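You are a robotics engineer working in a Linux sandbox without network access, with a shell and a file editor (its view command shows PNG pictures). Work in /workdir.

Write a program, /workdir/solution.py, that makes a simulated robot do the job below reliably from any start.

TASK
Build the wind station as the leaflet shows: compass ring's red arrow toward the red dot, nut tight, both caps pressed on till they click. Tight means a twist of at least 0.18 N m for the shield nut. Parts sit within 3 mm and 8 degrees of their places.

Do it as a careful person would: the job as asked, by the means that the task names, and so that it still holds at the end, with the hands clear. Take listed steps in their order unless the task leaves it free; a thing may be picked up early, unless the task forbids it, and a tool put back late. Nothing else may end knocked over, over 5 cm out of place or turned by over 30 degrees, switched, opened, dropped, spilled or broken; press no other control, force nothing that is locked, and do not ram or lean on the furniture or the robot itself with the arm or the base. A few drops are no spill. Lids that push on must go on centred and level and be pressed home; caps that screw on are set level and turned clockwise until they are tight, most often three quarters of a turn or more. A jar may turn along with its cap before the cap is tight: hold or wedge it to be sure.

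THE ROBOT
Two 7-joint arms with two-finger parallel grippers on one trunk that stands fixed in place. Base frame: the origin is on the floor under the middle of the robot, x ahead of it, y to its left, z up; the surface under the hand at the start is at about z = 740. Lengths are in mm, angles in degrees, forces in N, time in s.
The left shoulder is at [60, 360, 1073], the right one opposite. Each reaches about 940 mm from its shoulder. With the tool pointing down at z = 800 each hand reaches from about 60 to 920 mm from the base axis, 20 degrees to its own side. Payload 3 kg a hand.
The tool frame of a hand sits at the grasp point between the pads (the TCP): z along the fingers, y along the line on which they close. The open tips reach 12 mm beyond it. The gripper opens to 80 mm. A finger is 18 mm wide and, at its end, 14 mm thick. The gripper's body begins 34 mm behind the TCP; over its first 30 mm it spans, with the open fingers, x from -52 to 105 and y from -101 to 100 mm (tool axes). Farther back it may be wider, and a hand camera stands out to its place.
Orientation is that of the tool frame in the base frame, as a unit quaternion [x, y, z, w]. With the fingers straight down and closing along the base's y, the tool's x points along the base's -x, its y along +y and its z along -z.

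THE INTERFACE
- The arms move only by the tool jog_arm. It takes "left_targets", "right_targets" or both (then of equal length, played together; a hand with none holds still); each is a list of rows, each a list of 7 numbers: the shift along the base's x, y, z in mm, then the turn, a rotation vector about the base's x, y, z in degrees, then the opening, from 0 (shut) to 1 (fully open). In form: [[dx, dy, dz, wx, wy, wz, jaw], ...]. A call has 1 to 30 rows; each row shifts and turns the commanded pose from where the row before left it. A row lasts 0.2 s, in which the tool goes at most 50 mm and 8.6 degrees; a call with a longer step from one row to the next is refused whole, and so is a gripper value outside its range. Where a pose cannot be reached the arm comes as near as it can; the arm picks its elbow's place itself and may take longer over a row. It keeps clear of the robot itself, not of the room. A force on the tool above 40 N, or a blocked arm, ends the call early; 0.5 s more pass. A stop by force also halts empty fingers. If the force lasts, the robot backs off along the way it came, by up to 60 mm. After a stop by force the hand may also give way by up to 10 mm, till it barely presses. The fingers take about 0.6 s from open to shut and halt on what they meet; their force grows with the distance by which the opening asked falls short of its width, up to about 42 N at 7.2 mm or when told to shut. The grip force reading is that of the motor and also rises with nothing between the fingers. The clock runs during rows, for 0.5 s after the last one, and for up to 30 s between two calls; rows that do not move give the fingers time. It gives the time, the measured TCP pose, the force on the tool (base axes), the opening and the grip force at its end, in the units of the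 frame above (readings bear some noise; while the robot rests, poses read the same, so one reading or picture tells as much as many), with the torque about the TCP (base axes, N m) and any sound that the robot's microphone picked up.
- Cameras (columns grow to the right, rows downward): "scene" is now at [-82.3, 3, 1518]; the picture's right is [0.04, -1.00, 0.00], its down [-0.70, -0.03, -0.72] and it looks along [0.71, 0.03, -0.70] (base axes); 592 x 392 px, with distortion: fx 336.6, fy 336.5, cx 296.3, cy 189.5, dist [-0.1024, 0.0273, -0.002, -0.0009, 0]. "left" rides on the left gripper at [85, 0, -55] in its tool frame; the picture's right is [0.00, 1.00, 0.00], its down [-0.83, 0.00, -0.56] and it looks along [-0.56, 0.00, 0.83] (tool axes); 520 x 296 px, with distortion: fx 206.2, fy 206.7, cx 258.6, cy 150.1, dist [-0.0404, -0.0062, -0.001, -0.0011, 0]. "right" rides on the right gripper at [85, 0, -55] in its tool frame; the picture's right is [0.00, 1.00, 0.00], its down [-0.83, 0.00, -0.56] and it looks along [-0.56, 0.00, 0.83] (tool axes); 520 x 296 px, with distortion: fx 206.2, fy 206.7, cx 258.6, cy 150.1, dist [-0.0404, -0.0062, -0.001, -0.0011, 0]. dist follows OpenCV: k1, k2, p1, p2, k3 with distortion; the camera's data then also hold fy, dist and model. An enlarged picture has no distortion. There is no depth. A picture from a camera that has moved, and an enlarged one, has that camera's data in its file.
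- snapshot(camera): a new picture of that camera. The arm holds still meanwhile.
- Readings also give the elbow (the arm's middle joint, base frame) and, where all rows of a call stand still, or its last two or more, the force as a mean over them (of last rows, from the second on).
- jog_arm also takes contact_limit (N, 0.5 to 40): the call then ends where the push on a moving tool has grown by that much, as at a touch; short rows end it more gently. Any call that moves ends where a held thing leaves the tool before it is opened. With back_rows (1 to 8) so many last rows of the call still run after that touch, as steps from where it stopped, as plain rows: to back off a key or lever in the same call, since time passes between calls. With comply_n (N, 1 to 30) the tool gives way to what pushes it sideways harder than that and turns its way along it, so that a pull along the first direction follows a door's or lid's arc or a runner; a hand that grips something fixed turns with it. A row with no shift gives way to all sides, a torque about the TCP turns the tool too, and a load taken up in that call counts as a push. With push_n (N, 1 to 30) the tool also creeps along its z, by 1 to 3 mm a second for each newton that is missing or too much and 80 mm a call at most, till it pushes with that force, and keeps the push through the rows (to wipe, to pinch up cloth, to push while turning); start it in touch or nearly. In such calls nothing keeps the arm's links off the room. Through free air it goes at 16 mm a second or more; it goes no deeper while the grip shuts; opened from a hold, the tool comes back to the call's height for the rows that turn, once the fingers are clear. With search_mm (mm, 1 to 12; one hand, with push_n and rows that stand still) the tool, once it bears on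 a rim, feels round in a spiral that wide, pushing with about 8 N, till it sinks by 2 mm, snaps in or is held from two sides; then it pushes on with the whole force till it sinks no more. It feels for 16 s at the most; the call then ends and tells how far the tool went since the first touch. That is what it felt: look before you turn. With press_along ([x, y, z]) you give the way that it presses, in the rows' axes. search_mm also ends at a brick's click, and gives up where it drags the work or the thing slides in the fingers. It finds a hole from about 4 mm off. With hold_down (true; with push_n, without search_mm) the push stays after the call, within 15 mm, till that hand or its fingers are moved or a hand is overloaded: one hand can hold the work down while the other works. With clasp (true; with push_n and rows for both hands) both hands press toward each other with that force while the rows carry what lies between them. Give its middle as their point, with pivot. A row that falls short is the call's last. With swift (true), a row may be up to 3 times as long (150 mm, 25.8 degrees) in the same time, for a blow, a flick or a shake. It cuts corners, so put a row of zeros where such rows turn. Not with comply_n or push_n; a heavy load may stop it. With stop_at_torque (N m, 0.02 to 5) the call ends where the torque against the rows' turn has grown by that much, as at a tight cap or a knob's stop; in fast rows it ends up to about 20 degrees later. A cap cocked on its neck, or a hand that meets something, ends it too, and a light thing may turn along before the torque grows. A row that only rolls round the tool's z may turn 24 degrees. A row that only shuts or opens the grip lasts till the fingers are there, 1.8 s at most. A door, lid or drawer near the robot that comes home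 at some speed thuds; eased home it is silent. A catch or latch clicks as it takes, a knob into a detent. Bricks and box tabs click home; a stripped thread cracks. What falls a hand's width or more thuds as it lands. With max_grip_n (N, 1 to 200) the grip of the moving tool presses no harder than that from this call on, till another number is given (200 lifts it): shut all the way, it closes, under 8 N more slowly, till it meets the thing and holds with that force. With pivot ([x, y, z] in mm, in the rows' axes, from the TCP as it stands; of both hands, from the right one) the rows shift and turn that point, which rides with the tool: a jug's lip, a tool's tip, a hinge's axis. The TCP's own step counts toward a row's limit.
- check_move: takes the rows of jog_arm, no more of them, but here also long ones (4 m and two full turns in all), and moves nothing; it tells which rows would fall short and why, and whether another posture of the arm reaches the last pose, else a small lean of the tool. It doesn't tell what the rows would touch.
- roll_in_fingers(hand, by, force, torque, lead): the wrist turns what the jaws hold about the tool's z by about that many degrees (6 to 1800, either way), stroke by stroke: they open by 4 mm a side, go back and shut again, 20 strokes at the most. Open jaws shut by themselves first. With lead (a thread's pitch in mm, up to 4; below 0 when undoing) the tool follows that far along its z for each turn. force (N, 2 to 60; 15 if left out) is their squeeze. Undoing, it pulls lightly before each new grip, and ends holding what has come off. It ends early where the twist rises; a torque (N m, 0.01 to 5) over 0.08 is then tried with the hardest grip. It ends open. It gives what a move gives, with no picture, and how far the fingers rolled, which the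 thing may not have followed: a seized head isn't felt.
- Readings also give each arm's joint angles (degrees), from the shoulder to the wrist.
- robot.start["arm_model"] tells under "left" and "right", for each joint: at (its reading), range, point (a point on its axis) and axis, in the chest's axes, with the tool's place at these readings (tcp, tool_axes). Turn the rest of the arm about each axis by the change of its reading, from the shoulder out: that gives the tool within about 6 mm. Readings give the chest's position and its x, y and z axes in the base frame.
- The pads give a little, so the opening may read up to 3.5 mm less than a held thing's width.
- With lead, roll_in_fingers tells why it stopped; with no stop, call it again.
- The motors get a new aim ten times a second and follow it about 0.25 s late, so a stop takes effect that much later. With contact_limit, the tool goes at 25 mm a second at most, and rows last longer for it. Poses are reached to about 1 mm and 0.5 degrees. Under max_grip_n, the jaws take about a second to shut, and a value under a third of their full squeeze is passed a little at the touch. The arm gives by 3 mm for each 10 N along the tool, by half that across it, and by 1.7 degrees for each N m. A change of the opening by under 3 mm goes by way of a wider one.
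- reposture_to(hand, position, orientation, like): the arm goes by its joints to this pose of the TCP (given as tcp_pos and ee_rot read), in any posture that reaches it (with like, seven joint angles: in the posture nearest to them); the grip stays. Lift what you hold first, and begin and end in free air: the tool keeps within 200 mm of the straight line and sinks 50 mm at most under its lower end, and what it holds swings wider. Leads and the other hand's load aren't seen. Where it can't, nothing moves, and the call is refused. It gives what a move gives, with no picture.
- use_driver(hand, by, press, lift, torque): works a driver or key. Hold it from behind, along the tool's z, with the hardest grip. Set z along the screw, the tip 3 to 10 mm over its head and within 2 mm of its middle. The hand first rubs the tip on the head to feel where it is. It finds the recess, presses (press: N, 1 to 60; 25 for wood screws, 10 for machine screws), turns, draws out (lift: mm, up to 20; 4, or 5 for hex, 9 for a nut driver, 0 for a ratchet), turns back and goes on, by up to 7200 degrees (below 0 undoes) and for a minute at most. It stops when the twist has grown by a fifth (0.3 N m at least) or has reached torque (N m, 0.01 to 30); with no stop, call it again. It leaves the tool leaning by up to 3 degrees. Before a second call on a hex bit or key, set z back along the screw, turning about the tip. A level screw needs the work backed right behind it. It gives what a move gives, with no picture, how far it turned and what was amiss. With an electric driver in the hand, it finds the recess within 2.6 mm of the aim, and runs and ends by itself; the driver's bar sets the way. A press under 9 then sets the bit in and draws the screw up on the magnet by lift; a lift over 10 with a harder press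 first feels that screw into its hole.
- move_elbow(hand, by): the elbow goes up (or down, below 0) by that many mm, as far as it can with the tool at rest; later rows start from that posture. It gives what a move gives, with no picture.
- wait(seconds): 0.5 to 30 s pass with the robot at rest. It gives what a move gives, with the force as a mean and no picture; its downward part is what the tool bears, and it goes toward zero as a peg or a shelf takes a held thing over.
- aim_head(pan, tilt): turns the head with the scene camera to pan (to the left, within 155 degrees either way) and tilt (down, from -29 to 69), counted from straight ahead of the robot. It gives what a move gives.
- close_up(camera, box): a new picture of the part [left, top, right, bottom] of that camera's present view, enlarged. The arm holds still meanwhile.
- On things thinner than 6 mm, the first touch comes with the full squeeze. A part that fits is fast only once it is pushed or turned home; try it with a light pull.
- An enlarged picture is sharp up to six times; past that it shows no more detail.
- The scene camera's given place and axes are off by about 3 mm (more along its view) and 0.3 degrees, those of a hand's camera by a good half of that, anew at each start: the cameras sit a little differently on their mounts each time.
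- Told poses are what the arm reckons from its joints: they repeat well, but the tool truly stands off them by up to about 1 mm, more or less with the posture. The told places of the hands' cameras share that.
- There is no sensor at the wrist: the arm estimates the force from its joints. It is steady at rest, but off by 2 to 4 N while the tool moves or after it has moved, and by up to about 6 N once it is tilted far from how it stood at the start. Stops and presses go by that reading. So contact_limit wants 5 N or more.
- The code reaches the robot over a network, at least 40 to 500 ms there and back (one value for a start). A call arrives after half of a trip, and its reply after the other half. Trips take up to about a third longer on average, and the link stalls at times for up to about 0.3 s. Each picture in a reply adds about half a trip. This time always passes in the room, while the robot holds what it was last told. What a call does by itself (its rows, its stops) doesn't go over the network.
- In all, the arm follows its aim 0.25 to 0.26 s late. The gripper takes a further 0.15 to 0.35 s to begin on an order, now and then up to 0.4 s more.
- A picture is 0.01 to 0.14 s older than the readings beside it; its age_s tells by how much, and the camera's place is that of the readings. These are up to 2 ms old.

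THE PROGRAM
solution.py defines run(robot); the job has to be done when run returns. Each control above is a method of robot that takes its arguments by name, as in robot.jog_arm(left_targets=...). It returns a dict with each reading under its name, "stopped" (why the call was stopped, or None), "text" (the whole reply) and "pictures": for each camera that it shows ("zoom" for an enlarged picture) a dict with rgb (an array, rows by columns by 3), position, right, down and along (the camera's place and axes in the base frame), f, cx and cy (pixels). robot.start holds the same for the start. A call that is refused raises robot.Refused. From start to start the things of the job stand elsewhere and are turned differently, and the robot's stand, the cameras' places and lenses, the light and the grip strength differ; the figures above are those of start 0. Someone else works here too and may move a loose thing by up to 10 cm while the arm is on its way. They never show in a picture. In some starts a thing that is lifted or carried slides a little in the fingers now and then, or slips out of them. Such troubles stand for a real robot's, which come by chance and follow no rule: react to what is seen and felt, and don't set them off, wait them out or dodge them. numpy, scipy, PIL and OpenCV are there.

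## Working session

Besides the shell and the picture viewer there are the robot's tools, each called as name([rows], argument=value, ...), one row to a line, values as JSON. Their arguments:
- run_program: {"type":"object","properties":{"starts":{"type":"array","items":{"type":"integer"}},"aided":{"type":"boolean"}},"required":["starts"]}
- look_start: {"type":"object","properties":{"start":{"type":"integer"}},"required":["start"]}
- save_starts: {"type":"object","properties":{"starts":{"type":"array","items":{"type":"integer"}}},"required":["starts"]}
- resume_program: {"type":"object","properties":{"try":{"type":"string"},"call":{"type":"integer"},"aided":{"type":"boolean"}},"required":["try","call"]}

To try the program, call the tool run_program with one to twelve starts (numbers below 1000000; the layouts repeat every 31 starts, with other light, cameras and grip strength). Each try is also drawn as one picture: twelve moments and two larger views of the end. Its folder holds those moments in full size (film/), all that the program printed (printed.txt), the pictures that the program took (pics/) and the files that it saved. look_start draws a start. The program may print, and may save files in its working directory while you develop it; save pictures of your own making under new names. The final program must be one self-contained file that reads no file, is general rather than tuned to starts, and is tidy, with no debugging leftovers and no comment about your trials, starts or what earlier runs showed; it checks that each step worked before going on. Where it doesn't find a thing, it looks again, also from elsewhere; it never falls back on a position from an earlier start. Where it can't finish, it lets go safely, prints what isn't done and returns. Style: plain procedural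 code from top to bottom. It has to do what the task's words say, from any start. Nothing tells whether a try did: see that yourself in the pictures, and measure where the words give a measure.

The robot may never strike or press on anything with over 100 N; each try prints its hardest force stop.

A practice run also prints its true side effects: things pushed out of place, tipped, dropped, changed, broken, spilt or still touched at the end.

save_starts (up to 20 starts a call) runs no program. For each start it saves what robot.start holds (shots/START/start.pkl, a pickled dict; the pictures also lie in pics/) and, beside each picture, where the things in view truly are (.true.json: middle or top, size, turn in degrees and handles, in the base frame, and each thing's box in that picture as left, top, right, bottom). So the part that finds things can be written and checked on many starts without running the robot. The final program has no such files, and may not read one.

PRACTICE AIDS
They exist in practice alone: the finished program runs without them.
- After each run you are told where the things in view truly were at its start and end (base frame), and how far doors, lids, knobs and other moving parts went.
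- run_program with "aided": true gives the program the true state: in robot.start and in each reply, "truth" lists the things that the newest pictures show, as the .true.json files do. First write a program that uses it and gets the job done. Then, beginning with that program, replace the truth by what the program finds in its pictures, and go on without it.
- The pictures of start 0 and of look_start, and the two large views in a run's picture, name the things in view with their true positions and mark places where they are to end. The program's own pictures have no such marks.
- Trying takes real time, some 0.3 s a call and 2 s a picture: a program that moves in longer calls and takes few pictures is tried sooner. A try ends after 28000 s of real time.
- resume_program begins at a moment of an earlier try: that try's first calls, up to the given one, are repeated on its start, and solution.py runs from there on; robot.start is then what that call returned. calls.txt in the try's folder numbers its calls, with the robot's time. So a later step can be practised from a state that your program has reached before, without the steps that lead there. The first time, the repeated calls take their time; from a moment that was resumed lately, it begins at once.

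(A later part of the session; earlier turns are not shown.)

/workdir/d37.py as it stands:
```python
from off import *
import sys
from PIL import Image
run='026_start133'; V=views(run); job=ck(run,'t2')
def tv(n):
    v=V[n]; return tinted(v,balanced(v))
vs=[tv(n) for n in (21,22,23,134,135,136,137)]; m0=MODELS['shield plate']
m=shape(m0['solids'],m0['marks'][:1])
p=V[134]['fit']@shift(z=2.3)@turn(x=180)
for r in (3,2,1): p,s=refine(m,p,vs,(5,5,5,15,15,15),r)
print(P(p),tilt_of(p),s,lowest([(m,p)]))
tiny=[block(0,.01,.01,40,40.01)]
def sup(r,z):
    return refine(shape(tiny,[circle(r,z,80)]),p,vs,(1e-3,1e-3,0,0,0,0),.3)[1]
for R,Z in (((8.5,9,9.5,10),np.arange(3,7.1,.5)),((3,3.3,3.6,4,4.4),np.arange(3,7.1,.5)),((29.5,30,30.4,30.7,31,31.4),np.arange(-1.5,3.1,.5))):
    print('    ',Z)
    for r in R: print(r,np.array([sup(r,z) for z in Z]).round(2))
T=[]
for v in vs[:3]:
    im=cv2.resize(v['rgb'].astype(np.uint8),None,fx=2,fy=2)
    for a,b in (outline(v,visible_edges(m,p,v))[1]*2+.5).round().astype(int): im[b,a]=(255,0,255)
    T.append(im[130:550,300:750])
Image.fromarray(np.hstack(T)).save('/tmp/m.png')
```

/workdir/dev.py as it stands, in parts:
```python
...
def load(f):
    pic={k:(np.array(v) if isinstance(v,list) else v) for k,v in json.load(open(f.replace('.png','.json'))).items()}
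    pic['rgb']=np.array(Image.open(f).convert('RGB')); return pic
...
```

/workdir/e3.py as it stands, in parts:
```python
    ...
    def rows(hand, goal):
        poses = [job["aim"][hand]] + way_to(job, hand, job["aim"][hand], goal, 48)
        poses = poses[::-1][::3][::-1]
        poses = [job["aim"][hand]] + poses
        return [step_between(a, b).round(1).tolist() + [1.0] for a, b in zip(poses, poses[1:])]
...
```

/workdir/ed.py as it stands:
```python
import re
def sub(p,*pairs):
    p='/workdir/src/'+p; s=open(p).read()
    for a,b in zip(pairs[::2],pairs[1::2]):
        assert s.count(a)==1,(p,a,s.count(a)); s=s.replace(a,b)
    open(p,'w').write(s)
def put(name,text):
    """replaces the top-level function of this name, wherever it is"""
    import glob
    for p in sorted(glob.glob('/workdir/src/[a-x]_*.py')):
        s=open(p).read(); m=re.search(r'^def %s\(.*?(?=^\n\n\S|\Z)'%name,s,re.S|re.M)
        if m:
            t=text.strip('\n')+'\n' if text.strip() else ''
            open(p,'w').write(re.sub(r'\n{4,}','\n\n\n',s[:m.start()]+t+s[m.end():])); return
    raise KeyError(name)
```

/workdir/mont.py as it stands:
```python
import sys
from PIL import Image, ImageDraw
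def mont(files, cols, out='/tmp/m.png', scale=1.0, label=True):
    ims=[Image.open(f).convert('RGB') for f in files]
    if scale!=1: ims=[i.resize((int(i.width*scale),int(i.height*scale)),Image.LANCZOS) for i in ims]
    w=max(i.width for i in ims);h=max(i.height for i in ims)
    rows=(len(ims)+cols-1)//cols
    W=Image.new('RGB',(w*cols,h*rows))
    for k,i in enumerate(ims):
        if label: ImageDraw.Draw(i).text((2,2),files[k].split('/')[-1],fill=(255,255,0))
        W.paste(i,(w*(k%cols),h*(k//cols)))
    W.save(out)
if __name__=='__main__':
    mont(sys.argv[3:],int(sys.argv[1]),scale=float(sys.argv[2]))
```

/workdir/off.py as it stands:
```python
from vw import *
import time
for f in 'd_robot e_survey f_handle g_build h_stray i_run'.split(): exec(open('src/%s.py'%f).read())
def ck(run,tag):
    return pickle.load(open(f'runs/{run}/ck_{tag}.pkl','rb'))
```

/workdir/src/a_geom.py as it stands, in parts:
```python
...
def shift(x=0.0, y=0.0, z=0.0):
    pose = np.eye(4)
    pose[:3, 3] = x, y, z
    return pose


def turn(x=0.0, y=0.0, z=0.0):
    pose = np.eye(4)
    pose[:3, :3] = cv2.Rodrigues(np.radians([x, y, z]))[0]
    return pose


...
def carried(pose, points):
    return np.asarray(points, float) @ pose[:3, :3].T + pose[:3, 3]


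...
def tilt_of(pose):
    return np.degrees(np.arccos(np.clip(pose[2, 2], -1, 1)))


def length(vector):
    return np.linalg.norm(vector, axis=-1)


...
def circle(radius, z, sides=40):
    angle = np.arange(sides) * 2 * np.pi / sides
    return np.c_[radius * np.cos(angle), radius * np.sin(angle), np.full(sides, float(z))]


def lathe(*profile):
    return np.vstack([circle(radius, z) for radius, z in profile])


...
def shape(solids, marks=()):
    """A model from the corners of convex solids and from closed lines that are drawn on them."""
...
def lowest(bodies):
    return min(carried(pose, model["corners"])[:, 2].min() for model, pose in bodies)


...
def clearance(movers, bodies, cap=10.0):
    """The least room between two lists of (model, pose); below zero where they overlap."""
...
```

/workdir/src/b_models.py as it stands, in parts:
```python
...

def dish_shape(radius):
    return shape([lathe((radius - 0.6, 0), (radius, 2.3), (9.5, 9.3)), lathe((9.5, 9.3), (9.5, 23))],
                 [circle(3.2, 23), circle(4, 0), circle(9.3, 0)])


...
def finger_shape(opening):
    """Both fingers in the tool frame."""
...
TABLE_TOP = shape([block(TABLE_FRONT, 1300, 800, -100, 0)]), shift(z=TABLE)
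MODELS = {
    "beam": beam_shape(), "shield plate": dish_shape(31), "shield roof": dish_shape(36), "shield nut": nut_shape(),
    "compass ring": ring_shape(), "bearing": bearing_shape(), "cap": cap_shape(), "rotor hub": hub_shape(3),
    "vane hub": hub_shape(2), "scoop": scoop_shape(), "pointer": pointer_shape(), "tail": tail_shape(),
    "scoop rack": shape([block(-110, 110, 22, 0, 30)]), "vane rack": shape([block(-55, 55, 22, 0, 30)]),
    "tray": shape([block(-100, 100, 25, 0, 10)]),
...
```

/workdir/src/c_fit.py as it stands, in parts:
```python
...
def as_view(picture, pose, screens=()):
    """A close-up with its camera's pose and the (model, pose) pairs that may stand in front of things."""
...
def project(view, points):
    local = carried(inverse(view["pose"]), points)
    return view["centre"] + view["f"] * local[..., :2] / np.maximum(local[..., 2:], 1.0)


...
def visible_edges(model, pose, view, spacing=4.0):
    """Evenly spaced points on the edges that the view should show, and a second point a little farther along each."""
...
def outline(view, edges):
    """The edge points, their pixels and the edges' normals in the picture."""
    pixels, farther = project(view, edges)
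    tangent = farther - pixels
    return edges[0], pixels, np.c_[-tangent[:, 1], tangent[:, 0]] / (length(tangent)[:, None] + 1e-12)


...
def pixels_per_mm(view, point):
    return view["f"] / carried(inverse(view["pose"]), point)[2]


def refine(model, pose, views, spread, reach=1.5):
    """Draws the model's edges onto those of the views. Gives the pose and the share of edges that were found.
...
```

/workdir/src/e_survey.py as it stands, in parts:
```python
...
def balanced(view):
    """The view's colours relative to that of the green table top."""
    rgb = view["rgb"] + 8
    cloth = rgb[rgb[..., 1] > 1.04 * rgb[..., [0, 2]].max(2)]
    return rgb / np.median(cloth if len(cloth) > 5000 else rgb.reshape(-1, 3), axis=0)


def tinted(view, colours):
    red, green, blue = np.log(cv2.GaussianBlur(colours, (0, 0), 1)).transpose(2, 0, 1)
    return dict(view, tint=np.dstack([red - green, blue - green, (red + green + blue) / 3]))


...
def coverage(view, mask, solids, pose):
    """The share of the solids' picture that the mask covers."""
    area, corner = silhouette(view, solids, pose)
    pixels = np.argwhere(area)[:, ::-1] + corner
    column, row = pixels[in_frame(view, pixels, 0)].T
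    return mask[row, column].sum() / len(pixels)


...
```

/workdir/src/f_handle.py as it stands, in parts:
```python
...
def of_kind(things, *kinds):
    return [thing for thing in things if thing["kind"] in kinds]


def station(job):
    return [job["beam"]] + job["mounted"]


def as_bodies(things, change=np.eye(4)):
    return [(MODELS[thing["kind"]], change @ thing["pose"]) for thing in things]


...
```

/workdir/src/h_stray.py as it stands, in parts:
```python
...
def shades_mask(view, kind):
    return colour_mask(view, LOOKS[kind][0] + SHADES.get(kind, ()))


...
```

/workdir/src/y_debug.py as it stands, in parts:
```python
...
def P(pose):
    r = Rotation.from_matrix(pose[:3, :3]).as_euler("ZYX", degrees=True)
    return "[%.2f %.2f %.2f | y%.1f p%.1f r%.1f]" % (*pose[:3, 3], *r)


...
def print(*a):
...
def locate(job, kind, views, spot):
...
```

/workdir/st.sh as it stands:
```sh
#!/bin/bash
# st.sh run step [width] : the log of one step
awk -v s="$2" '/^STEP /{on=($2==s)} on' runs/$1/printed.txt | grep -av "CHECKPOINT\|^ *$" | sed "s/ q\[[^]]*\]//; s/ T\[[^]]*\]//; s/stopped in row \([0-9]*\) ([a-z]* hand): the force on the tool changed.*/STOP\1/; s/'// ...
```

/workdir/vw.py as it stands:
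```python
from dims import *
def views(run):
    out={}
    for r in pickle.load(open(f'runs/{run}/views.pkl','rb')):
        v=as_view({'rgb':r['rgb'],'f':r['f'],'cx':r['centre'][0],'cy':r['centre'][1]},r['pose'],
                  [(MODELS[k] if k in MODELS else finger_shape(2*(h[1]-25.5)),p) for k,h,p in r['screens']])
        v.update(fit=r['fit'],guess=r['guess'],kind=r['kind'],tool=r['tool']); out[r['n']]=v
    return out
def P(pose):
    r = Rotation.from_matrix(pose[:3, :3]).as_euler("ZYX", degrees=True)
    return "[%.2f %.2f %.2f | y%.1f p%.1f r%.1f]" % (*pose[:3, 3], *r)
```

View /tmp/m.png

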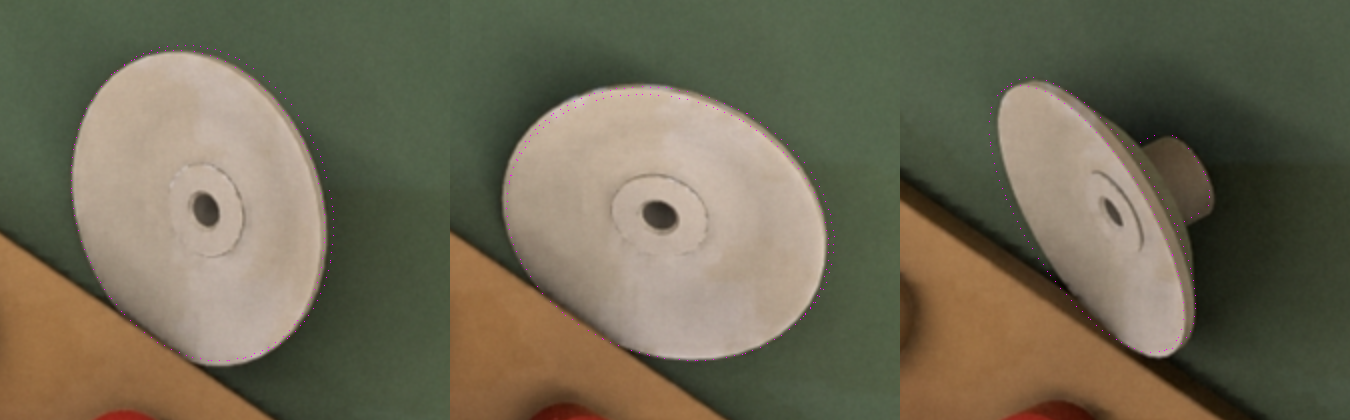

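```bash
cd /workdir && sed -i 's/(21,22,23,134,135,136,137)/eval(sys.argv[1])/' d37.py && python3 d37.py 134,135,136 && python3 d37.py 21,22,23
```

```text
[685.08 -37.56 762.33 | y-60.8 p-38.3 r-159.3] 137.21414015639735 0.4117124451233653 739.0060864748588
     [3.  3.5 4.  4.5 5.  5.5 6.  6.5 7. ]
8.5 [0.1  0.14 0.15 0.25 0.47 0.38 0.37 0.4  0.3 ]
9 [0.14 0.14 0.24 0.34 0.4  0.45 0.54 0.5  0.44]
9.5 [0.21 0.28 0.33 0.39 0.33 0.46 0.41 0.2  0.23]
10 [0.28 0.34 0.34 0.34 0.34 0.38 0.39 0.31 0.29]
     [3.  3.5 4.  4.5 5.  5.5 6.  6.5 7. ]
3 [0.2  0.11 0.11 0.12 0.34 0.46 0.46 0.36 0.34]
3.3 [0.19 0.12 0.09 0.22 0.31 0.33 0.46 0.44 0.38]
3.6 [0.23 0.11 0.19 0.27 0.31 0.27 0.37 0.35 0.19]
4 [0.27 0.21 0.19 0.32 0.19 0.13 0.15 0.13 0.17]
4.4 [0.27 0.24 0.23 0.23 0.1  0.01 0.02 0.1  0.22]
     [-1.5 -1.  -0.5  0.   0.5  1.   1.5  2.   2.5  3. ]
29.5 [0.29 0.35 0.31 0.21 0.2  0.21 0.23 0.2  0.22 0.22]
30 [0.28 0.29 0.26 0.24 0.26 0.32 0.24 0.2  0.21 0.24]
30.4 [0.29 0.28 0.3  0.34 0.4  0.36 0.21 0.22 0.28 0.28]
30.7 [0.28 0.27 0.3  0.41 0.47 0.44 0.37 0.33 0.31 0.25]
31 [0.27 0.23 0.26 0.41 0.58 0.58 0.52 0.4  0.31 0.2 ]
31.4 [0.29 0.36 0.36 0.39 0.44 0.48 0.49 0.41 0.34 0.24]
[684.99 -37.78 762.40 | y-60.6 p-37.5 r-159.0] 137.80496803651695 0.43306089912335227 738.9799791306997
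     [3.  3.5 4.  4.5 5.  5.5 6.  6.5 7. ]
8.5 [0.12 0.17 0.24 0.4  0.45 0.35 0.37 0.32 0.28]
9 [0.21 0.27 0.38 0.43 0.37 0.46 0.41 0.32 0.24]
9.5 [0.24 0.3  0.28 0.32 0.44 0.53 0.31 0.21 0.26]
10 [0.21 0.29 0.42 0.36 0.41 0.34 0.33 0.25 0.2 ]
     [3.  3.5 4.  4.5 5.  5.5 6.  6.5 7. ]
3 [0.22 0.19 0.07 0.41 0.46 0.39 0.24 0.27 0.46]
3.3 [0.25 0.09 0.2  0.29 0.43 0.38 0.38 0.25 0.38]
3.6 [0.19 0.19 0.19 0.3  0.17 0.34 0.37 0.28 0.24]
4 [0.32 0.19 0.23 0.22 0.14 0.12 0.25 0.28 0.21]
4.4 [0.23 0.13 0.2  0.14 0.06 0.05 0.11 0.27 0.17]
     [-1.5 -1.  -0.5  0.   0.5  1.   1.5  2.   2.5  3. ]
29.5 [0.27 0.24 0.21 0.14 0.26 0.28 0.23 0.21 0.18 0.21]
30 [0.24 0.23 0.24 0.33 0.34 0.27 0.2  0.22 0.25 0.26]
30.4 [0.27 0.31 0.39 0.53 0.44 0.35 0.32 0.24 0.25 0.2 ]
30.7 [0.33 0.37 0.47 0.53 0.45 0.44 0.36 0.23 0.2  0.15]
31 [0.35 0.33 0.35 0.41 0.38 0.42 0.36 0.3  0.21 0.17]
31.4 [0.28 0.17 0.25 0.26 0.3  0.35 0.41 0.37 0.3  0.22]
```

```bash
cd /workdir && cat > d38.py <<'E'
from off import *
run='026_start133'; T=pickle.load(open(f'runs/{run}/truth.pkl','rb'))
for c,n,t in T:
    for x in t:
        if 'plate' in str(x.get('name',x.get('kind'))) and abs(x['centre'][0]-693)<20 and n in (21,134,137): print(c,n,{k:v for k,v in x.items() if k not in('name','box','handles','size')})
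V=views(run); m0=MODELS['shield plate']; m=shape(m0['solids'],m0['marks'][:1])
for n in (21,22,23,134,135,136,137):
    p=V[134]['fit']@shift(z=2.3)@turn(x=180)
    for r in (3,2,1): p,s=refine(m,p,[V[n]],(5,5,5,15,15,15),r)
    print(n,P(p),'%.1f %.2f low %.1f'%(tilt_of(p),s,lowest([(m,p)])),p[:3,2].round(2),V[n]['pose'][:3,3].round())
job=ck(run,'t2'); print([P(f) for f in job['fix'].values()])
E
python3 d38.py
```

```text
129.0 21 {'centre': [693.0, -41.0, 754.0], 'yaw': -92.0, 'tilt': 134, 'foot_top_z': [716.0, 793.0]}
131.0 21 {'centre': [693.0, -41.0, 754.0], 'yaw': -92.0, 'tilt': 134, 'foot_top_z': [716.0, 793.0]}
133.3 21 {'centre': [693.0, -41.0, 754.0], 'yaw': -92.0, 'tilt': 134, 'foot_top_z': [716.0, 793.0]}
748.4 134 {'centre': [693.0, -41.0, 754.0], 'yaw': -92.0, 'tilt': 134, 'foot_top_z': [716.0, 793.0]}
750.9 134 {'centre': [693.0, -41.0, 754.0], 'yaw': -92.0, 'tilt': 134, 'foot_top_z': [716.0, 793.0]}
752.8 134 {'centre': [693.0, -41.0, 754.0], 'yaw': -92.0, 'tilt': 134, 'foot_top_z': [716.0, 793.0]}
755.1 134 {'centre': [693.0, -41.0, 754.0], 'yaw': -92.0, 'tilt': 134, 'foot_top_z': [716.0, 793.0]}
775.0 137 {'centre': [693.0, -41.0, 754.0], 'yaw': -92.0, 'tilt': 134, 'foot_top_z': [716.0, 793.0]}
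21 [684.02 -38.19 766.37 | y-62.6 p-38.3 r-156.2] 135.9 0.66 low 743.1 [ 0.62 -0.32 -0.72] [ 636.  -69. 1002.]
22 [684.97 -34.79 767.83 | y-63.0 p-39.5 r-157.4] 135.4 0.61 low 744.4 [ 0.61 -0.35 -0.71] [ 658.   66. 1002.]
23 [685.65 -37.86 762.45 | y-63.8 p-37.4 r-156.4] 136.7 0.50 low 739.2 [ 0.6  -0.32 -0.73] [ 757. -131. 1003.]
134 [683.88 -38.44 766.44 | y-62.5 p-38.5 r-156.3] 135.8 0.64 low 743.2 [ 0.62 -0.32 -0.72] [ 625.  -63. 1004.]
135 [684.76 -34.81 768.10 | y-63.6 p-39.5 r-156.9] 135.2 0.61 low 744.6 [ 0.61 -0.35 -0.71] [ 645.   72. 1004.]
136 [684.96 -36.46 759.08 | y-64.2 p-37.6 r-157.8] 137.2 0.48 low 735.7 [ 0.59 -0.34 -0.73] [ 748. -122. 1003.]
137 [684.19 -36.89 763.98 | y-66.2 p-41.8 r-153.1] 131.7 0.90 low 739.3 [ 0.65 -0.36 -0.66] [579.  20. 857.]
['[-4.48 5.22 -5.63 | y-0.0 p-0.0 r0.0]', '[1.17 -0.13 0.19 | y0.1 p0.0 r-0.0]', '[1.05 0.60 0.49 | y-0.0 p-0.0 r-0.0]']
```

```bash
cd /workdir && cat > d39.py <<'E'
from off import *
run='026_start133'; V=views(run); job=ck(run,'t2')
tray=as_bodies(of_kind(job['things'],'tray'))
vs=[dict(V[n],screens=V[n]['screens']+tray) for n in (21,22,23)]
p0=V[137]['fit']; p0=shift(684.5,-37,764)@turn(z=-65)@turn(y=-40)@turn(x=-155)
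tops=[V[n] for n in V if V[n]['kind']=='shield plate' and n<60 and V[n]['fit'][2,3]>-100]
for rb,rt,zt in ((30.4,31,2.3),(31,31,2.3),(31,31,1.8),(31,30.6,2.3),(31.3,31,2.3),(30.8,31,2),(31,31,1.4)):
    m=shape([lathe((rb, 0), (rt, zt), (9.5, 9.3)), lathe((9.5, 9.3), (9.5, 23))],[circle(3.2,23)])
    p=p0
    for r in (2,1): p,s=refine(m,p,vs,(5,5,5,15,15,15),r)
    print(rb,rt,zt,P(p),'%.1f %.2f low %.1f'%(tilt_of(p),s,lowest([(m,p)])),[round(float(refine(m,p,[v],(5,5,5,15,15,15),1)[1]),2) for v in vs],'top %.3f'%np.mean([refine(m,v['fit'],[v],(1,1,1,1,1,0))[1] for v in tops]))
E
python3 d39.py
```

```text
30.4 31 2.3 [684.72 -37.01 762.58 | y-64.4 p-39.7 r-156.0] 134.7 0.48 low 738.9 [0.57, 0.64, 0.76] top 0.809
31 31 2.3 [684.53 -37.30 762.05 | y-63.2 p-40.1 r-155.7] 134.2 0.61 low 738.2 [0.69, 0.7, 0.89] top 0.824
31 31 1.8 [684.69 -37.31 762.09 | y-63.0 p-40.0 r-155.8] 134.3 0.61 low 738.7 [0.72, 0.73, 0.88] top 0.812
31 30.6 2.3 [684.54 -37.37 762.08 | y-65.0 p-39.3 r-154.5] 134.3 0.60 low 738.6 [0.7, 0.78, 0.89] top 0.744
31.3 31 2.3 [684.82 -37.21 762.42 | y-66.9 p-39.1 r-153.7] 134.0 0.57 low 738.5 [0.7, 0.75, 0.91] top 0.790
30.8 31 2 [684.70 -37.26 762.27 | y-62.6 p-40.1 r-156.1] 134.4 0.56 low 738.7 [0.68, 0.68, 0.9] top 0.801
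31 31 1.4 [684.74 -37.35 762.05 | y-64.0 p-39.3 r-155.9] 134.9 0.56 low 739.1 [0.75, 0.77, 0.8] top 0.802
```

```bash
cd /workdir && python3 - <<'E'
from ed import *
put('dish_shape','''
def dish_shape(radius):
    return shape([lathe((radius, 0), (radius, 2.3), (9.5, 9.3)), lathe((9.5, 9.3), (9.5, 23))], [circle(3.2, 23)])
''')
E
cat > exams.py <<'E'
"""collects the examine calls of runs into exams.pkl"""
from off import *
import re,glob,sys
D=[]
for d in sorted(glob.glob('runs/02[0-9]_*')+glob.glob('runs/03[0-9]_*')):
    run=d[5:]
    try: R={r['n']:r for r in pickle.load(open(d+'/views.pkl','rb'))}; T=pickle.load(open(d+'/truth.pkl','rb')) or []
    except Exception: continue
    L=open(d+'/printed.txt',errors='ignore').read().split('\n'); last=None; seen=[]
    for i,l in enumerate(L):
        if l.startswith('CHECKPOINT'): last=l.split()[1]
        m=re.match(r'LOCATE (.*?) (\[.*?\]) (.*)',l)
        if m and last:
            kind,spot=m[1],np.array(eval(m[2])); n=int(L[i+1].split()[1])
            if any(k==kind and length(s-spot)<15 for k,s in seen): continue
            seen.append((kind,spot)); job=ck(run,last)
            job['things']=[t for t in job['things'] if not(t['kind']==kind and length(carried(t['pose'],MODELS[kind]['middle'])-spot)<45)]
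            tr=[x for c,k,t in T if k==n for x in t if kind.split()[-1] in x['name'] and (kind[-3:]!='hub' or kind in x['name']) and length(np.array(x['centre'])[:2]-spot[:2])<40]
            D.append(dict(name='%s/%d'%(run,n),kind=kind,spot=spot,job=job,views=[R[k] for k in (n,n+1,n+2)],true=tr[-1] if tr else None,old=m[3]))
pickle.dump(D,open('exams.pkl','wb')); print(len(D),sum(d['true'] is not None for d in D))
E
python3 exams.py
cat > d40.py <<'E'
import os; os.environ['OMP_NUM_THREADS']='1'; os.environ['OPENBLAS_NUM_THREADS']='1'
from off import *
import off,sys,multiprocessing as mp
cv2.setNumThreads(1)
def mk(r):
    v=as_view({'rgb':r['rgb'],'f':r['f'],'cx':r['centre'][0],'cy':r['centre'][1]},r['pose'],[(MODELS[k] if k in MODELS else finger_shape(2*(h[1]-25.5)),p) for k,h,p in r['screens']])
    return tinted(v,balanced(v))
def one(i):
    d=D[i]; V=[mk(r) for r in d['views']]; C=[]; m=MODELS[d['kind']]
    def spy(model,pose,views,spread,reach=1.5):
        r=refine0(model,pose,views,spread,reach)
        if reach==1.0 and len(views)==3:
            each=[refine0(model,r[0],[v],(0.5,0.5,0,0,0,0),0.8)[1] for v in views]
            ok=clearance([(model, r[0])], as_bodies(station(d['job'])) + as_bodies(of_kind(d['job']["things"], d['kind'])) + [TABLE_TOP]) > -3.5
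            C.append((r[0],r[1],each,[len(visible_edges(model,r[0],v)[0]) for v in views],ok,[coverage(v,shades_mask(v,d['kind']),model['solids'],r[0]) for v in views]))
        return r
    off.refine=spy; off.locate(d['job'],d['kind'],V,d['spot'])
    return C
refine0=refine; D=pickle.load(open('exams.pkl','rb'))
if __name__=='__main__':
    pickle.dump(mp.Pool(2).map(one,range(len(D)),1),open('cands.pkl','wb'))
E
time python3 d40.py
```

```text
168 97
Still running in the background as job /tmp/bash_jobs.1000/0881ae97a3f7 (pid 8604).
```

```bash
cd /workdir && ./st.sh 026_start126 20 150 | grep -av "STOCK\|stops so far\|0.00 \[\|wai\|max_grip" | sed -n '1,50p'
```

```text
STEP 20 mount [right,tail]
DRAG [928.41 -346.93 740.00 | y-3.0 p0.0 r0.0] [928.41 -346.93 740.00 | y-3.0 p0.0 r0.0] [808.58 -340.63 740.00 | y-3.0 p0.0 r0.0] 15 35
960.6 l [479.8,500.0,979.9] F[1.5,-3.3,1.2] w79.6 g0  
963.8 r [887.3,-344.3,850.8] F[-1.7,1.9,1.0] w79.4 g0  
FIT 141 vane rack 0.56 [933.41 -350.38 740.00 | y-2.9 p0.0 r0.0] d=[5.0,-3.4,0.0,0.0,0.0,0.2] none
966.2 r [892.1,-347.7,816.3] F[-1.2,1.4,1.7] w46.5 g0  
968.4 r [892.1,-348.1,781.3] F[-1.1,0.9,1.7] w46.5 g0 {cl9} 
972.6 r [767.2,-338.0,781.5] F[0.0,2.2,1.0] w33.1 g5  
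975.0 r [767.9,-337.8,851.6] F[-0.7,1.6,0.2] w47.1 g0  
FIT 142 vane rack 0.62 [809.50 -340.84 740.00 | y-3.1 p0.0 r0.0] d=[0.9,-0.2,0.0,0.0,0.0,-0.0] none
977.7 r [838.4,-341.1,836.5] F[-2.2,0.8,-1.6] w80.0 g0  
FIT 143 tail 0.78 [839.31 -342.52 770.26 | y-93.5 p2.7 r0.0] d=[0.6,0.2,-0.0,0.0,-0.0,-3.3] none
PLAN right tail [839.37 -341.51 786.25 | y-93.5 p-21.0 r180.0] w 12.8 grip [-1.77 0.00 15.92 | y0.0 p-23.7 r180.0]
981.8 r [839.2,-340.8,786.8] F[-1.1,2.1,-0.4] w27.2 g0 {cl9} 
983.1 r [839.5,-340.7,787.1] F[-1.0,2.5,1.5] w12.0 g37  
984.7 r [839.7,-341.0,812.1] F[-1.6,2.2,0.5] w12.0 g37  
988.6 r [839.7,-199.5,888.3] F[0.2,1.8,1.3] w0.0 g28  stopped in row 15 (right hand): the held thing left the tool; the commanded
>> heard: thud
Trouble with the tail: a move of the right hand was stopped in row 15 (right hand): the held thing left the tool; the commanded pose is now the measur
995.2 r [480.3,-499.7,979.7] F[-0.5,1.7,1.0] w14.1 g0  
1001.4 l [760.6,101.0,909.8] F[3.0,-2.0,1.9] w79.6 g0  
FIT 144 rotor hub 0.74 [831.28 101.04 811.30 | y111.2 p0.0 r0.0] d=[-0.4,-0.0,0.0,0.0,0.0,0.1] none
1010.0 l [479.6,500.2,979.7] F[1.7,-0.8,-0.4] w79.6 g0  
1014.2 r [758.5,-168.3,909.5] F[-1.5,2.6,1.2] w80.0 g0  
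FIT 145 vane hub 0.85 [828.42 -169.16 811.30 | y14.1 p0.0 r0.0] d=[-0.1,-0.2,0.0,0.0,0.0,-0.1] none
SPOTS tail [[840.0,-234.0]]
1023.7 r [731.3,-251.7,909.8] F[-0.7,2.7,3.1] w80.0 g0  
1025.6 r [793.1,-129.6,909.5] F[-1.4,2.6,1.9] w80.0 g0  
1027.8 r [827.5,-347.2,909.6] F[-0.3,1.8,0.4] w80.0 g0  
LOCATE tail [840.0,-234.0,754.0] ([838.33 -233.89 754.41 | y-11.9 p13.2 r0.0],13)
LIFT none
LIFT none
LIFT none
Trouble with the tail: the tail lies where no hand can grip it
1044.9 r [480.4,-500.1,979.8] F[0.2,1.5,0.5] w80.0 g0  
1050.8 l [761.1,100.7,909.5] F[1.3,-2.7,1.7] w79.6 g0  
FIT 152 rotor hub 0.74 [831.01 101.26 811.30 | y-8.7 p0.0 r0.0] d=[-0.3,-0.1,0.0,0.0,0.0,0.1] none
1058.4 l [480.2,500.1,980.0] F[1.5,-2.0,0.1] w79.6 g0  
1062.6 r [759.0,-169.6,910.6] F[-1.3,2.4,0.9] w80.0 g0  
FIT 153 vane hub 0.77 [828.66 -169.23 811.30 | y14.2 p0.0 r0.0] d=[0.1,-0.3,0.0,0.0,0.0,0.1] none
SPOTS tail [[840.0,-234.0]]
1070.8 r [731.9,-251.9,910.4] F[-1.3,1.3,1.3] w80.0 g0  
1072.6 r [793.5,-130.3,910.6] F[-2.0,2.4,1.6] w80.0 g0  
1075.6 r [829.2,-347.0,910.4] F[-1.3,1.6,1.4] w80.0 g0  
LOCATE tail [840.0,-234.0,754.0] ([838.43 -233.93 754.29 | y-11.9 p13.4 r0.0],13)
LIFT none
LIFT none
LIFT none
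Trouble with the tail: the tail lies where no hand can grip it
1088.8 r [479.5,-499.6,979.3] F[-0.4,0.8,0.0] w80.0 g0  
```

```bash
cd /workdir/runs/026_start126 && python3 ../../mont.py 3 0.9 f149.jpg f150.jpg f151.jpg
```

```text
(no output)
```

View /tmp/m.png

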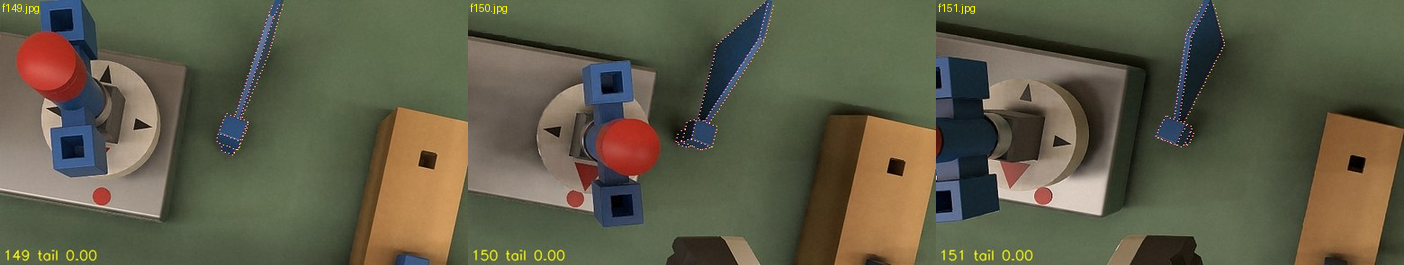

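```bash
cd /workdir && while [ ! -f /tmp/bash_jobs.1000/0881ae97a3f7/rc ]; do sleep 5; done; cat /tmp/bash_jobs.1000/0881ae97a3f7/stderr; cat > d41.py <<'E'
from off import *
D=pickle.load(open('exams.pkl','rb')); C=pickle.load(open('cands.pkl','rb'))
def good(d,p):
    if not d['true']: return False
    t=d['true']['tilt']; k=d['kind']
    return min(abs(tilt_of(p)-t),abs(180-tilt_of(p)-t) if k=='bearing' else 999)<6 and length(carried(p,MODELS[k]['middle'])-d['true']['centre'])<9
old=lambda c:(c[1]-.4)*np.sqrt(c[3][0])
new=lambda c:(np.average(c[2],weights=np.add(c[3],1))-.45)*np.sqrt(np.mean(c[3]))
for d,cs in zip(D,C):
    cs=[c for c in cs if c[4]]; G=[c for c in cs if good(d,c[0])]; B=[c for c in cs if not good(d,c[0])]
    f=lambda L,s:max([s(c) for c in L],default=-9)
    if (d['true'] and (f(G,old)<2 or f(G,old)<f(B,old)+1 or f(G,new)<f(B,new)+1)) or (not d['true'] and max(f(B,old),f(B,new))>-.3):
        g=max(G,key=new,default=None); b=max(B,key=new,default=None)
        print(d['name'][9:],d['kind'][-7:],d['spot'][:2].astype(int),d['true'] and d['true']['tilt'],'old %.1f/%.1f new %.1f/%.1f'%(f(G,old),f(B,old),f(G,new),f(B,new)),'cov',g and round(np.mean(g[5]),2),b and round(np.mean(b[5]),2))
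E
python3 d41.py
```

```text
real	14m0.499s
user	27m3.676s
sys	0m2.872s
63/8 scoop [866 156] 132 old -9.0/0.5 new -9.0/0.3 cov None 0.94
100/127 ane hub [722 122] 180 old 0.7/-0.2 new 2.3/-0.4 cov 0.9 0.79
100/223 tail [ 826 -216] 147 old 1.2/-9.0 new 0.3/-9.0 cov 0.82 None
101/40 eld nut [ 674 -350] None old -9.0/3.8 new -9.0/4.8 cov None 0.96
101/106 cap [ 620 -204] 144 old 3.7/3.6 new 4.4/4.0 cov 0.94 0.94
102/37 eld nut [ 710 -206] None old -9.0/3.3 new -9.0/4.6 cov None 0.96
103/44 eld nut [ 642 -332] None old -9.0/4.1 new -9.0/3.6 cov None 0.96
103/55 eld nut [630 116] None old -9.0/5.7 new -9.0/5.3 cov None 0.98
103/60 eld nut [640 200] None old -9.0/6.1 new -9.0/5.3 cov None 0.97
103/135 cap [ 806 -168] 0 old -9.0/-9.0 new -9.0/-9.0 cov None None
104/37 eld nut [ 596 -534] None old -9.0/4.2 new -9.0/5.1 cov None 0.97
104/68 bearing [722 286] None old -9.0/0.2 new -9.0/-0.4 cov None 0.49
104/71 bearing [796 298] None old -9.0/0.4 new -9.0/-0.3 cov None 0.26
104/101 bearing [ 530 -588] None old -9.0/-0.1 new -9.0/-0.6 cov None 0.23
104/110 bearing [550 546] None old -9.0/0.3 new -9.0/-0.5 cov None 0.67
94/69 ss ring [1028 -150] None old -9.0/-0.3 new -9.0/-1.1 cov None 0.43
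94/75 ss ring [952 150] None old -9.0/-0.1 new -9.0/-0.6 cov None 0.68
95/74 bearing [754 318] None old -9.0/0.3 new -9.0/-0.0 cov None 0.53
95/83 bearing [622 250] None old -9.0/0.1 new -9.0/-0.3 cov None 0.44
96/41 eld nut [ 676 -278] None old -9.0/3.6 new -9.0/3.7 cov None 0.97
96/216 tail [ 868 -232] 124 old 0.2/-1.3 new -0.3/-1.7 cov 0.85 0.79
96/229 tail [640 200] 147 old 1.9/-9.0 new 1.1/-9.0 cov 0.86 None
97/103 cap [ 724 -156] 0 old 2.0/0.5 new 3.8/1.0 cov 0.91 0.91
98/87 ss ring [1028 -160] None old -9.0/-0.1 new -9.0/-0.9 cov None 0.37
98/90 ss ring [1028 -210] None old -9.0/0.1 new -9.0/-0.8 cov None 0.64
98/143 cap [ 752 -184] 180 old 4.9/4.5 new 4.3/3.9 cov 0.91 0.91
99/113 cap [658 -64] 180 old 3.1/2.7 new 4.5/3.5 cov 0.92 0.92
133/21 d plate [698 -36] 134 old 1.6/0.8 new 1.2/0.4 cov 0.84 0.83
133/51 d plate [684 -16] 134 old 1.1/-0.3 new 1.7/-0.3 cov 0.92 0.86
134/37 eld nut [ 590 -338] None old -9.0/2.9 new -9.0/3.7 cov None 0.95
```

```bash
cd /workdir && cat >> d41.py <<'E'
print('-----')
T=[];F=[]
for d,cs in zip(D,C):
    cs=[c for c in cs if c[4]]; G=[c for c in cs if good(d,c[0])]
    if G: g=max(G,key=old); T.append((round(np.mean(g[5]),2),round(min(g[5]),2),round(g[1],2),d['kind'][-5:]))
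    elif not d['true'] and max([old(c) for c in cs],default=0)<2: F+=[(round(np.mean(c[5]),2),round(min(c[5]),2),round(c[1],2),d['kind'][-5:]) for c in cs if c[1]>.3]
s=lambda L:str(L).replace('np.float64','').replace('(','').replace(')','').replace(',','')
print('true low cov',s(sorted(T)[:8])); print('true low sup',s(sorted(T,key=lambda t:t[2])[:8])); print('false',s(sorted(F)[::-1][:25]))
for d,cs in zip(D,C):
    if d['name'][9:] in('101/106','98/143','99/113','63/8','133/21'): print(d['name'],d['true']['centre'],[(round(tilt_of(c[0])),round(float(c[1]),2),c[4]) for c in sorted(cs,key=lambda c:-old(c))[:8]].__repr__().replace('np.True_','').replace('np.False_','X'))
E
python3 d41.py | sed -n '/-----/,$p'
```

```text
-----
true low cov [0.7 0.69 0.94 ' ring' 0.7 0.69 0.94 ' ring' 0.7 0.69 0.95 ' ring' 0.7 0.7 0.77 ' ring' 0.7 0.7 0.9 ' ring' 0.71 0.4 0.74 ' ring' 0.71 0.7 0.95 ' ring' 0.72 0.71 0.76 ' ring']
true low sup [0.85 0.82 0.42 'tail' 0.9 0.78 0.44 'e hub' 0.82 0.66 0.49 'tail' 0.92 0.85 0.49 'plate' 0.84 0.72 0.53 'plate' 0.86 0.8 0.55 'tail' 0.86 0.8 0.57 'aring' 0.9 0.89 0.6 'scoop']
false [1.0 0.99 0.34 'aring' 1.0 0.99 0.33 'aring' 1.0 0.99 0.3 'aring' 0.99 0.99 0.3 'aring' 0.99 0.98 0.35 'aring' 0.99 0.98 0.31 'aring' 0.86 0.85 0.3 'aring' 0.86 0.84 0.32 'aring' 0.86 0.81 0.32 ' ring' 0.86 0.8 0.3 ' ring' 0.84 0.8 0.35 'aring' 0.84 0.8 0.35 'aring' 0.81 0.79 0.33 'aring' 0.77 0.7 0.33 ' ring' 0.77 0.69 0.32 ' ring' 0.76 0.69 0.32 ' ring' 0.76 0.68 0.31 ' ring' 0.76 0.66 0.33 ' ring' 0.76 0.66 0.31 ' ring' 0.76 0.65 0.36 ' ring' 0.76 0.65 0.35 ' ring' 0.76 0.53 0.3 'aring' 0.76 0.52 0.32 'aring' 0.75 0.67 0.33 ' ring' 0.75 0.67 0.33 ' ring']
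021_start63/8 [815.0, 292.0, 775.0] [(4, 0.79, True), (5, 0.73, True), (39, 0.71, X), (22, 0.71, ), (8, 0.64, ), (13, 0.65, ), (61, 0.63, X), (94, 0.58, X)]
022_start63/8 [853.0, 288.0, 751.0] [(91, 0.72, ), (91, 0.72, ), (91, 0.71, ), (90, 0.66, ), (89, 0.63, X), (88, 0.59, ), (88, 0.6, X), (90, 0.5, X)]
023_start63/8 [858.0, 178.0, 751.0] [(90, 0.7, ), (90, 0.7, ), (90, 0.7, ), (90, 0.7, ), (91, 0.51, X), (97, 0.45, X), (91, 0.45, X), (80, 0.44, X)]
024_start63/8 [873.0, 156.0, 759.0] [(132, 0.72, X), (132, 0.71, X), (132, 0.71, X), (132, 0.71, X), (132, 0.71, X), (118, 0.48, X), (141, 0.44, ), (58, 0.44, X)]
025_start101/106 [627.0, -204.0, 749.0] [(144, 0.73, ), (144, 0.73, ), (36, 0.77, ), (36, 0.77, ), (144, 0.73, ), (144, 0.73, ), (144, 0.72, ), (36, 0.77, )]
025_start98/143 [753.0, -185.0, 748.0] [(179, 0.85, ), (179, 0.85, ), (179, 0.84, ), (179, 0.84, ), (179, 0.84, ), (179, 0.83, ), (179, 0.83, ), (179, 0.83, )]
025_start99/113 [655.0, -64.0, 758.0] [(179, 0.68, ), (179, 0.68, ), (179, 0.67, ), (179, 0.67, ), (179, 0.67, ), (179, 0.67, ), (180, 0.65, ), (1, 0.68, True)]
026_start133/21 [693.0, -41.0, 754.0] [(139, 0.53, ), (140, 0.46, ), (140, 0.44, ), (43, 0.39, ), (143, 0.31, X), (142, 0.31, ), (142, 0.31, ), (40, 0.31, )]
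```

```bash
cd /workdir && cat > d42.py <<'E'
from d40 import *
from PIL import Image
C=pickle.load(open('cands.pkl','rb')); old=lambda c:(c[1]-.4)*np.sqrt(c[3][0]); rows=[]
for d,cs in zip(D,C):
    if d['name'][9:] in sys.argv[1:]:
        p=max(cs,key=old)[0]; m=MODELS[d['kind']]; T=[]; V=[mk(r) for r in d['views']]; p,s=refine(m,p,V,(5,5,5,15,15,15)); print(d['name'],round(s,2))
        for v in V:
            c=project(v,carried(p,m['middle'])); z=125/(m['radius']*1.15*pixels_per_mm(v,p[:3,3]))
            A=np.array([[z,0,125-z*c[0]],[0,z,125-z*c[1]]]); im=cv2.warpAffine(v['rgb'],A,(250,250),flags=cv2.INTER_CUBIC); im=(255*(im.clip(0,255)/255)**.7).astype(np.uint8)
            for a,b in (outline(v,visible_edges(m,p,v))[1]@A[:,:2].T+A[:,2]).round().astype(int).clip(0,248): im[b:b+2,a:a+2]=(255,255,0)
            T.append(im)
        rows.append(np.hstack(T))
rows+=[rows[0]*0]*(len(rows)%2)
Image.fromarray(np.vstack([np.hstack(rows[i:i+2]) for i in range(0,len(rows),2)])).save('/tmp/m.png')
E
python3 d42.py 101/106 99/113 100/127 96/216 96/229 100/223
```

```text
025_start100/127 0.44
025_start100/223 0.45
025_start101/106 0.74
025_start96/216 0.42
025_start96/229 0.57
025_start99/113 0.68
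```

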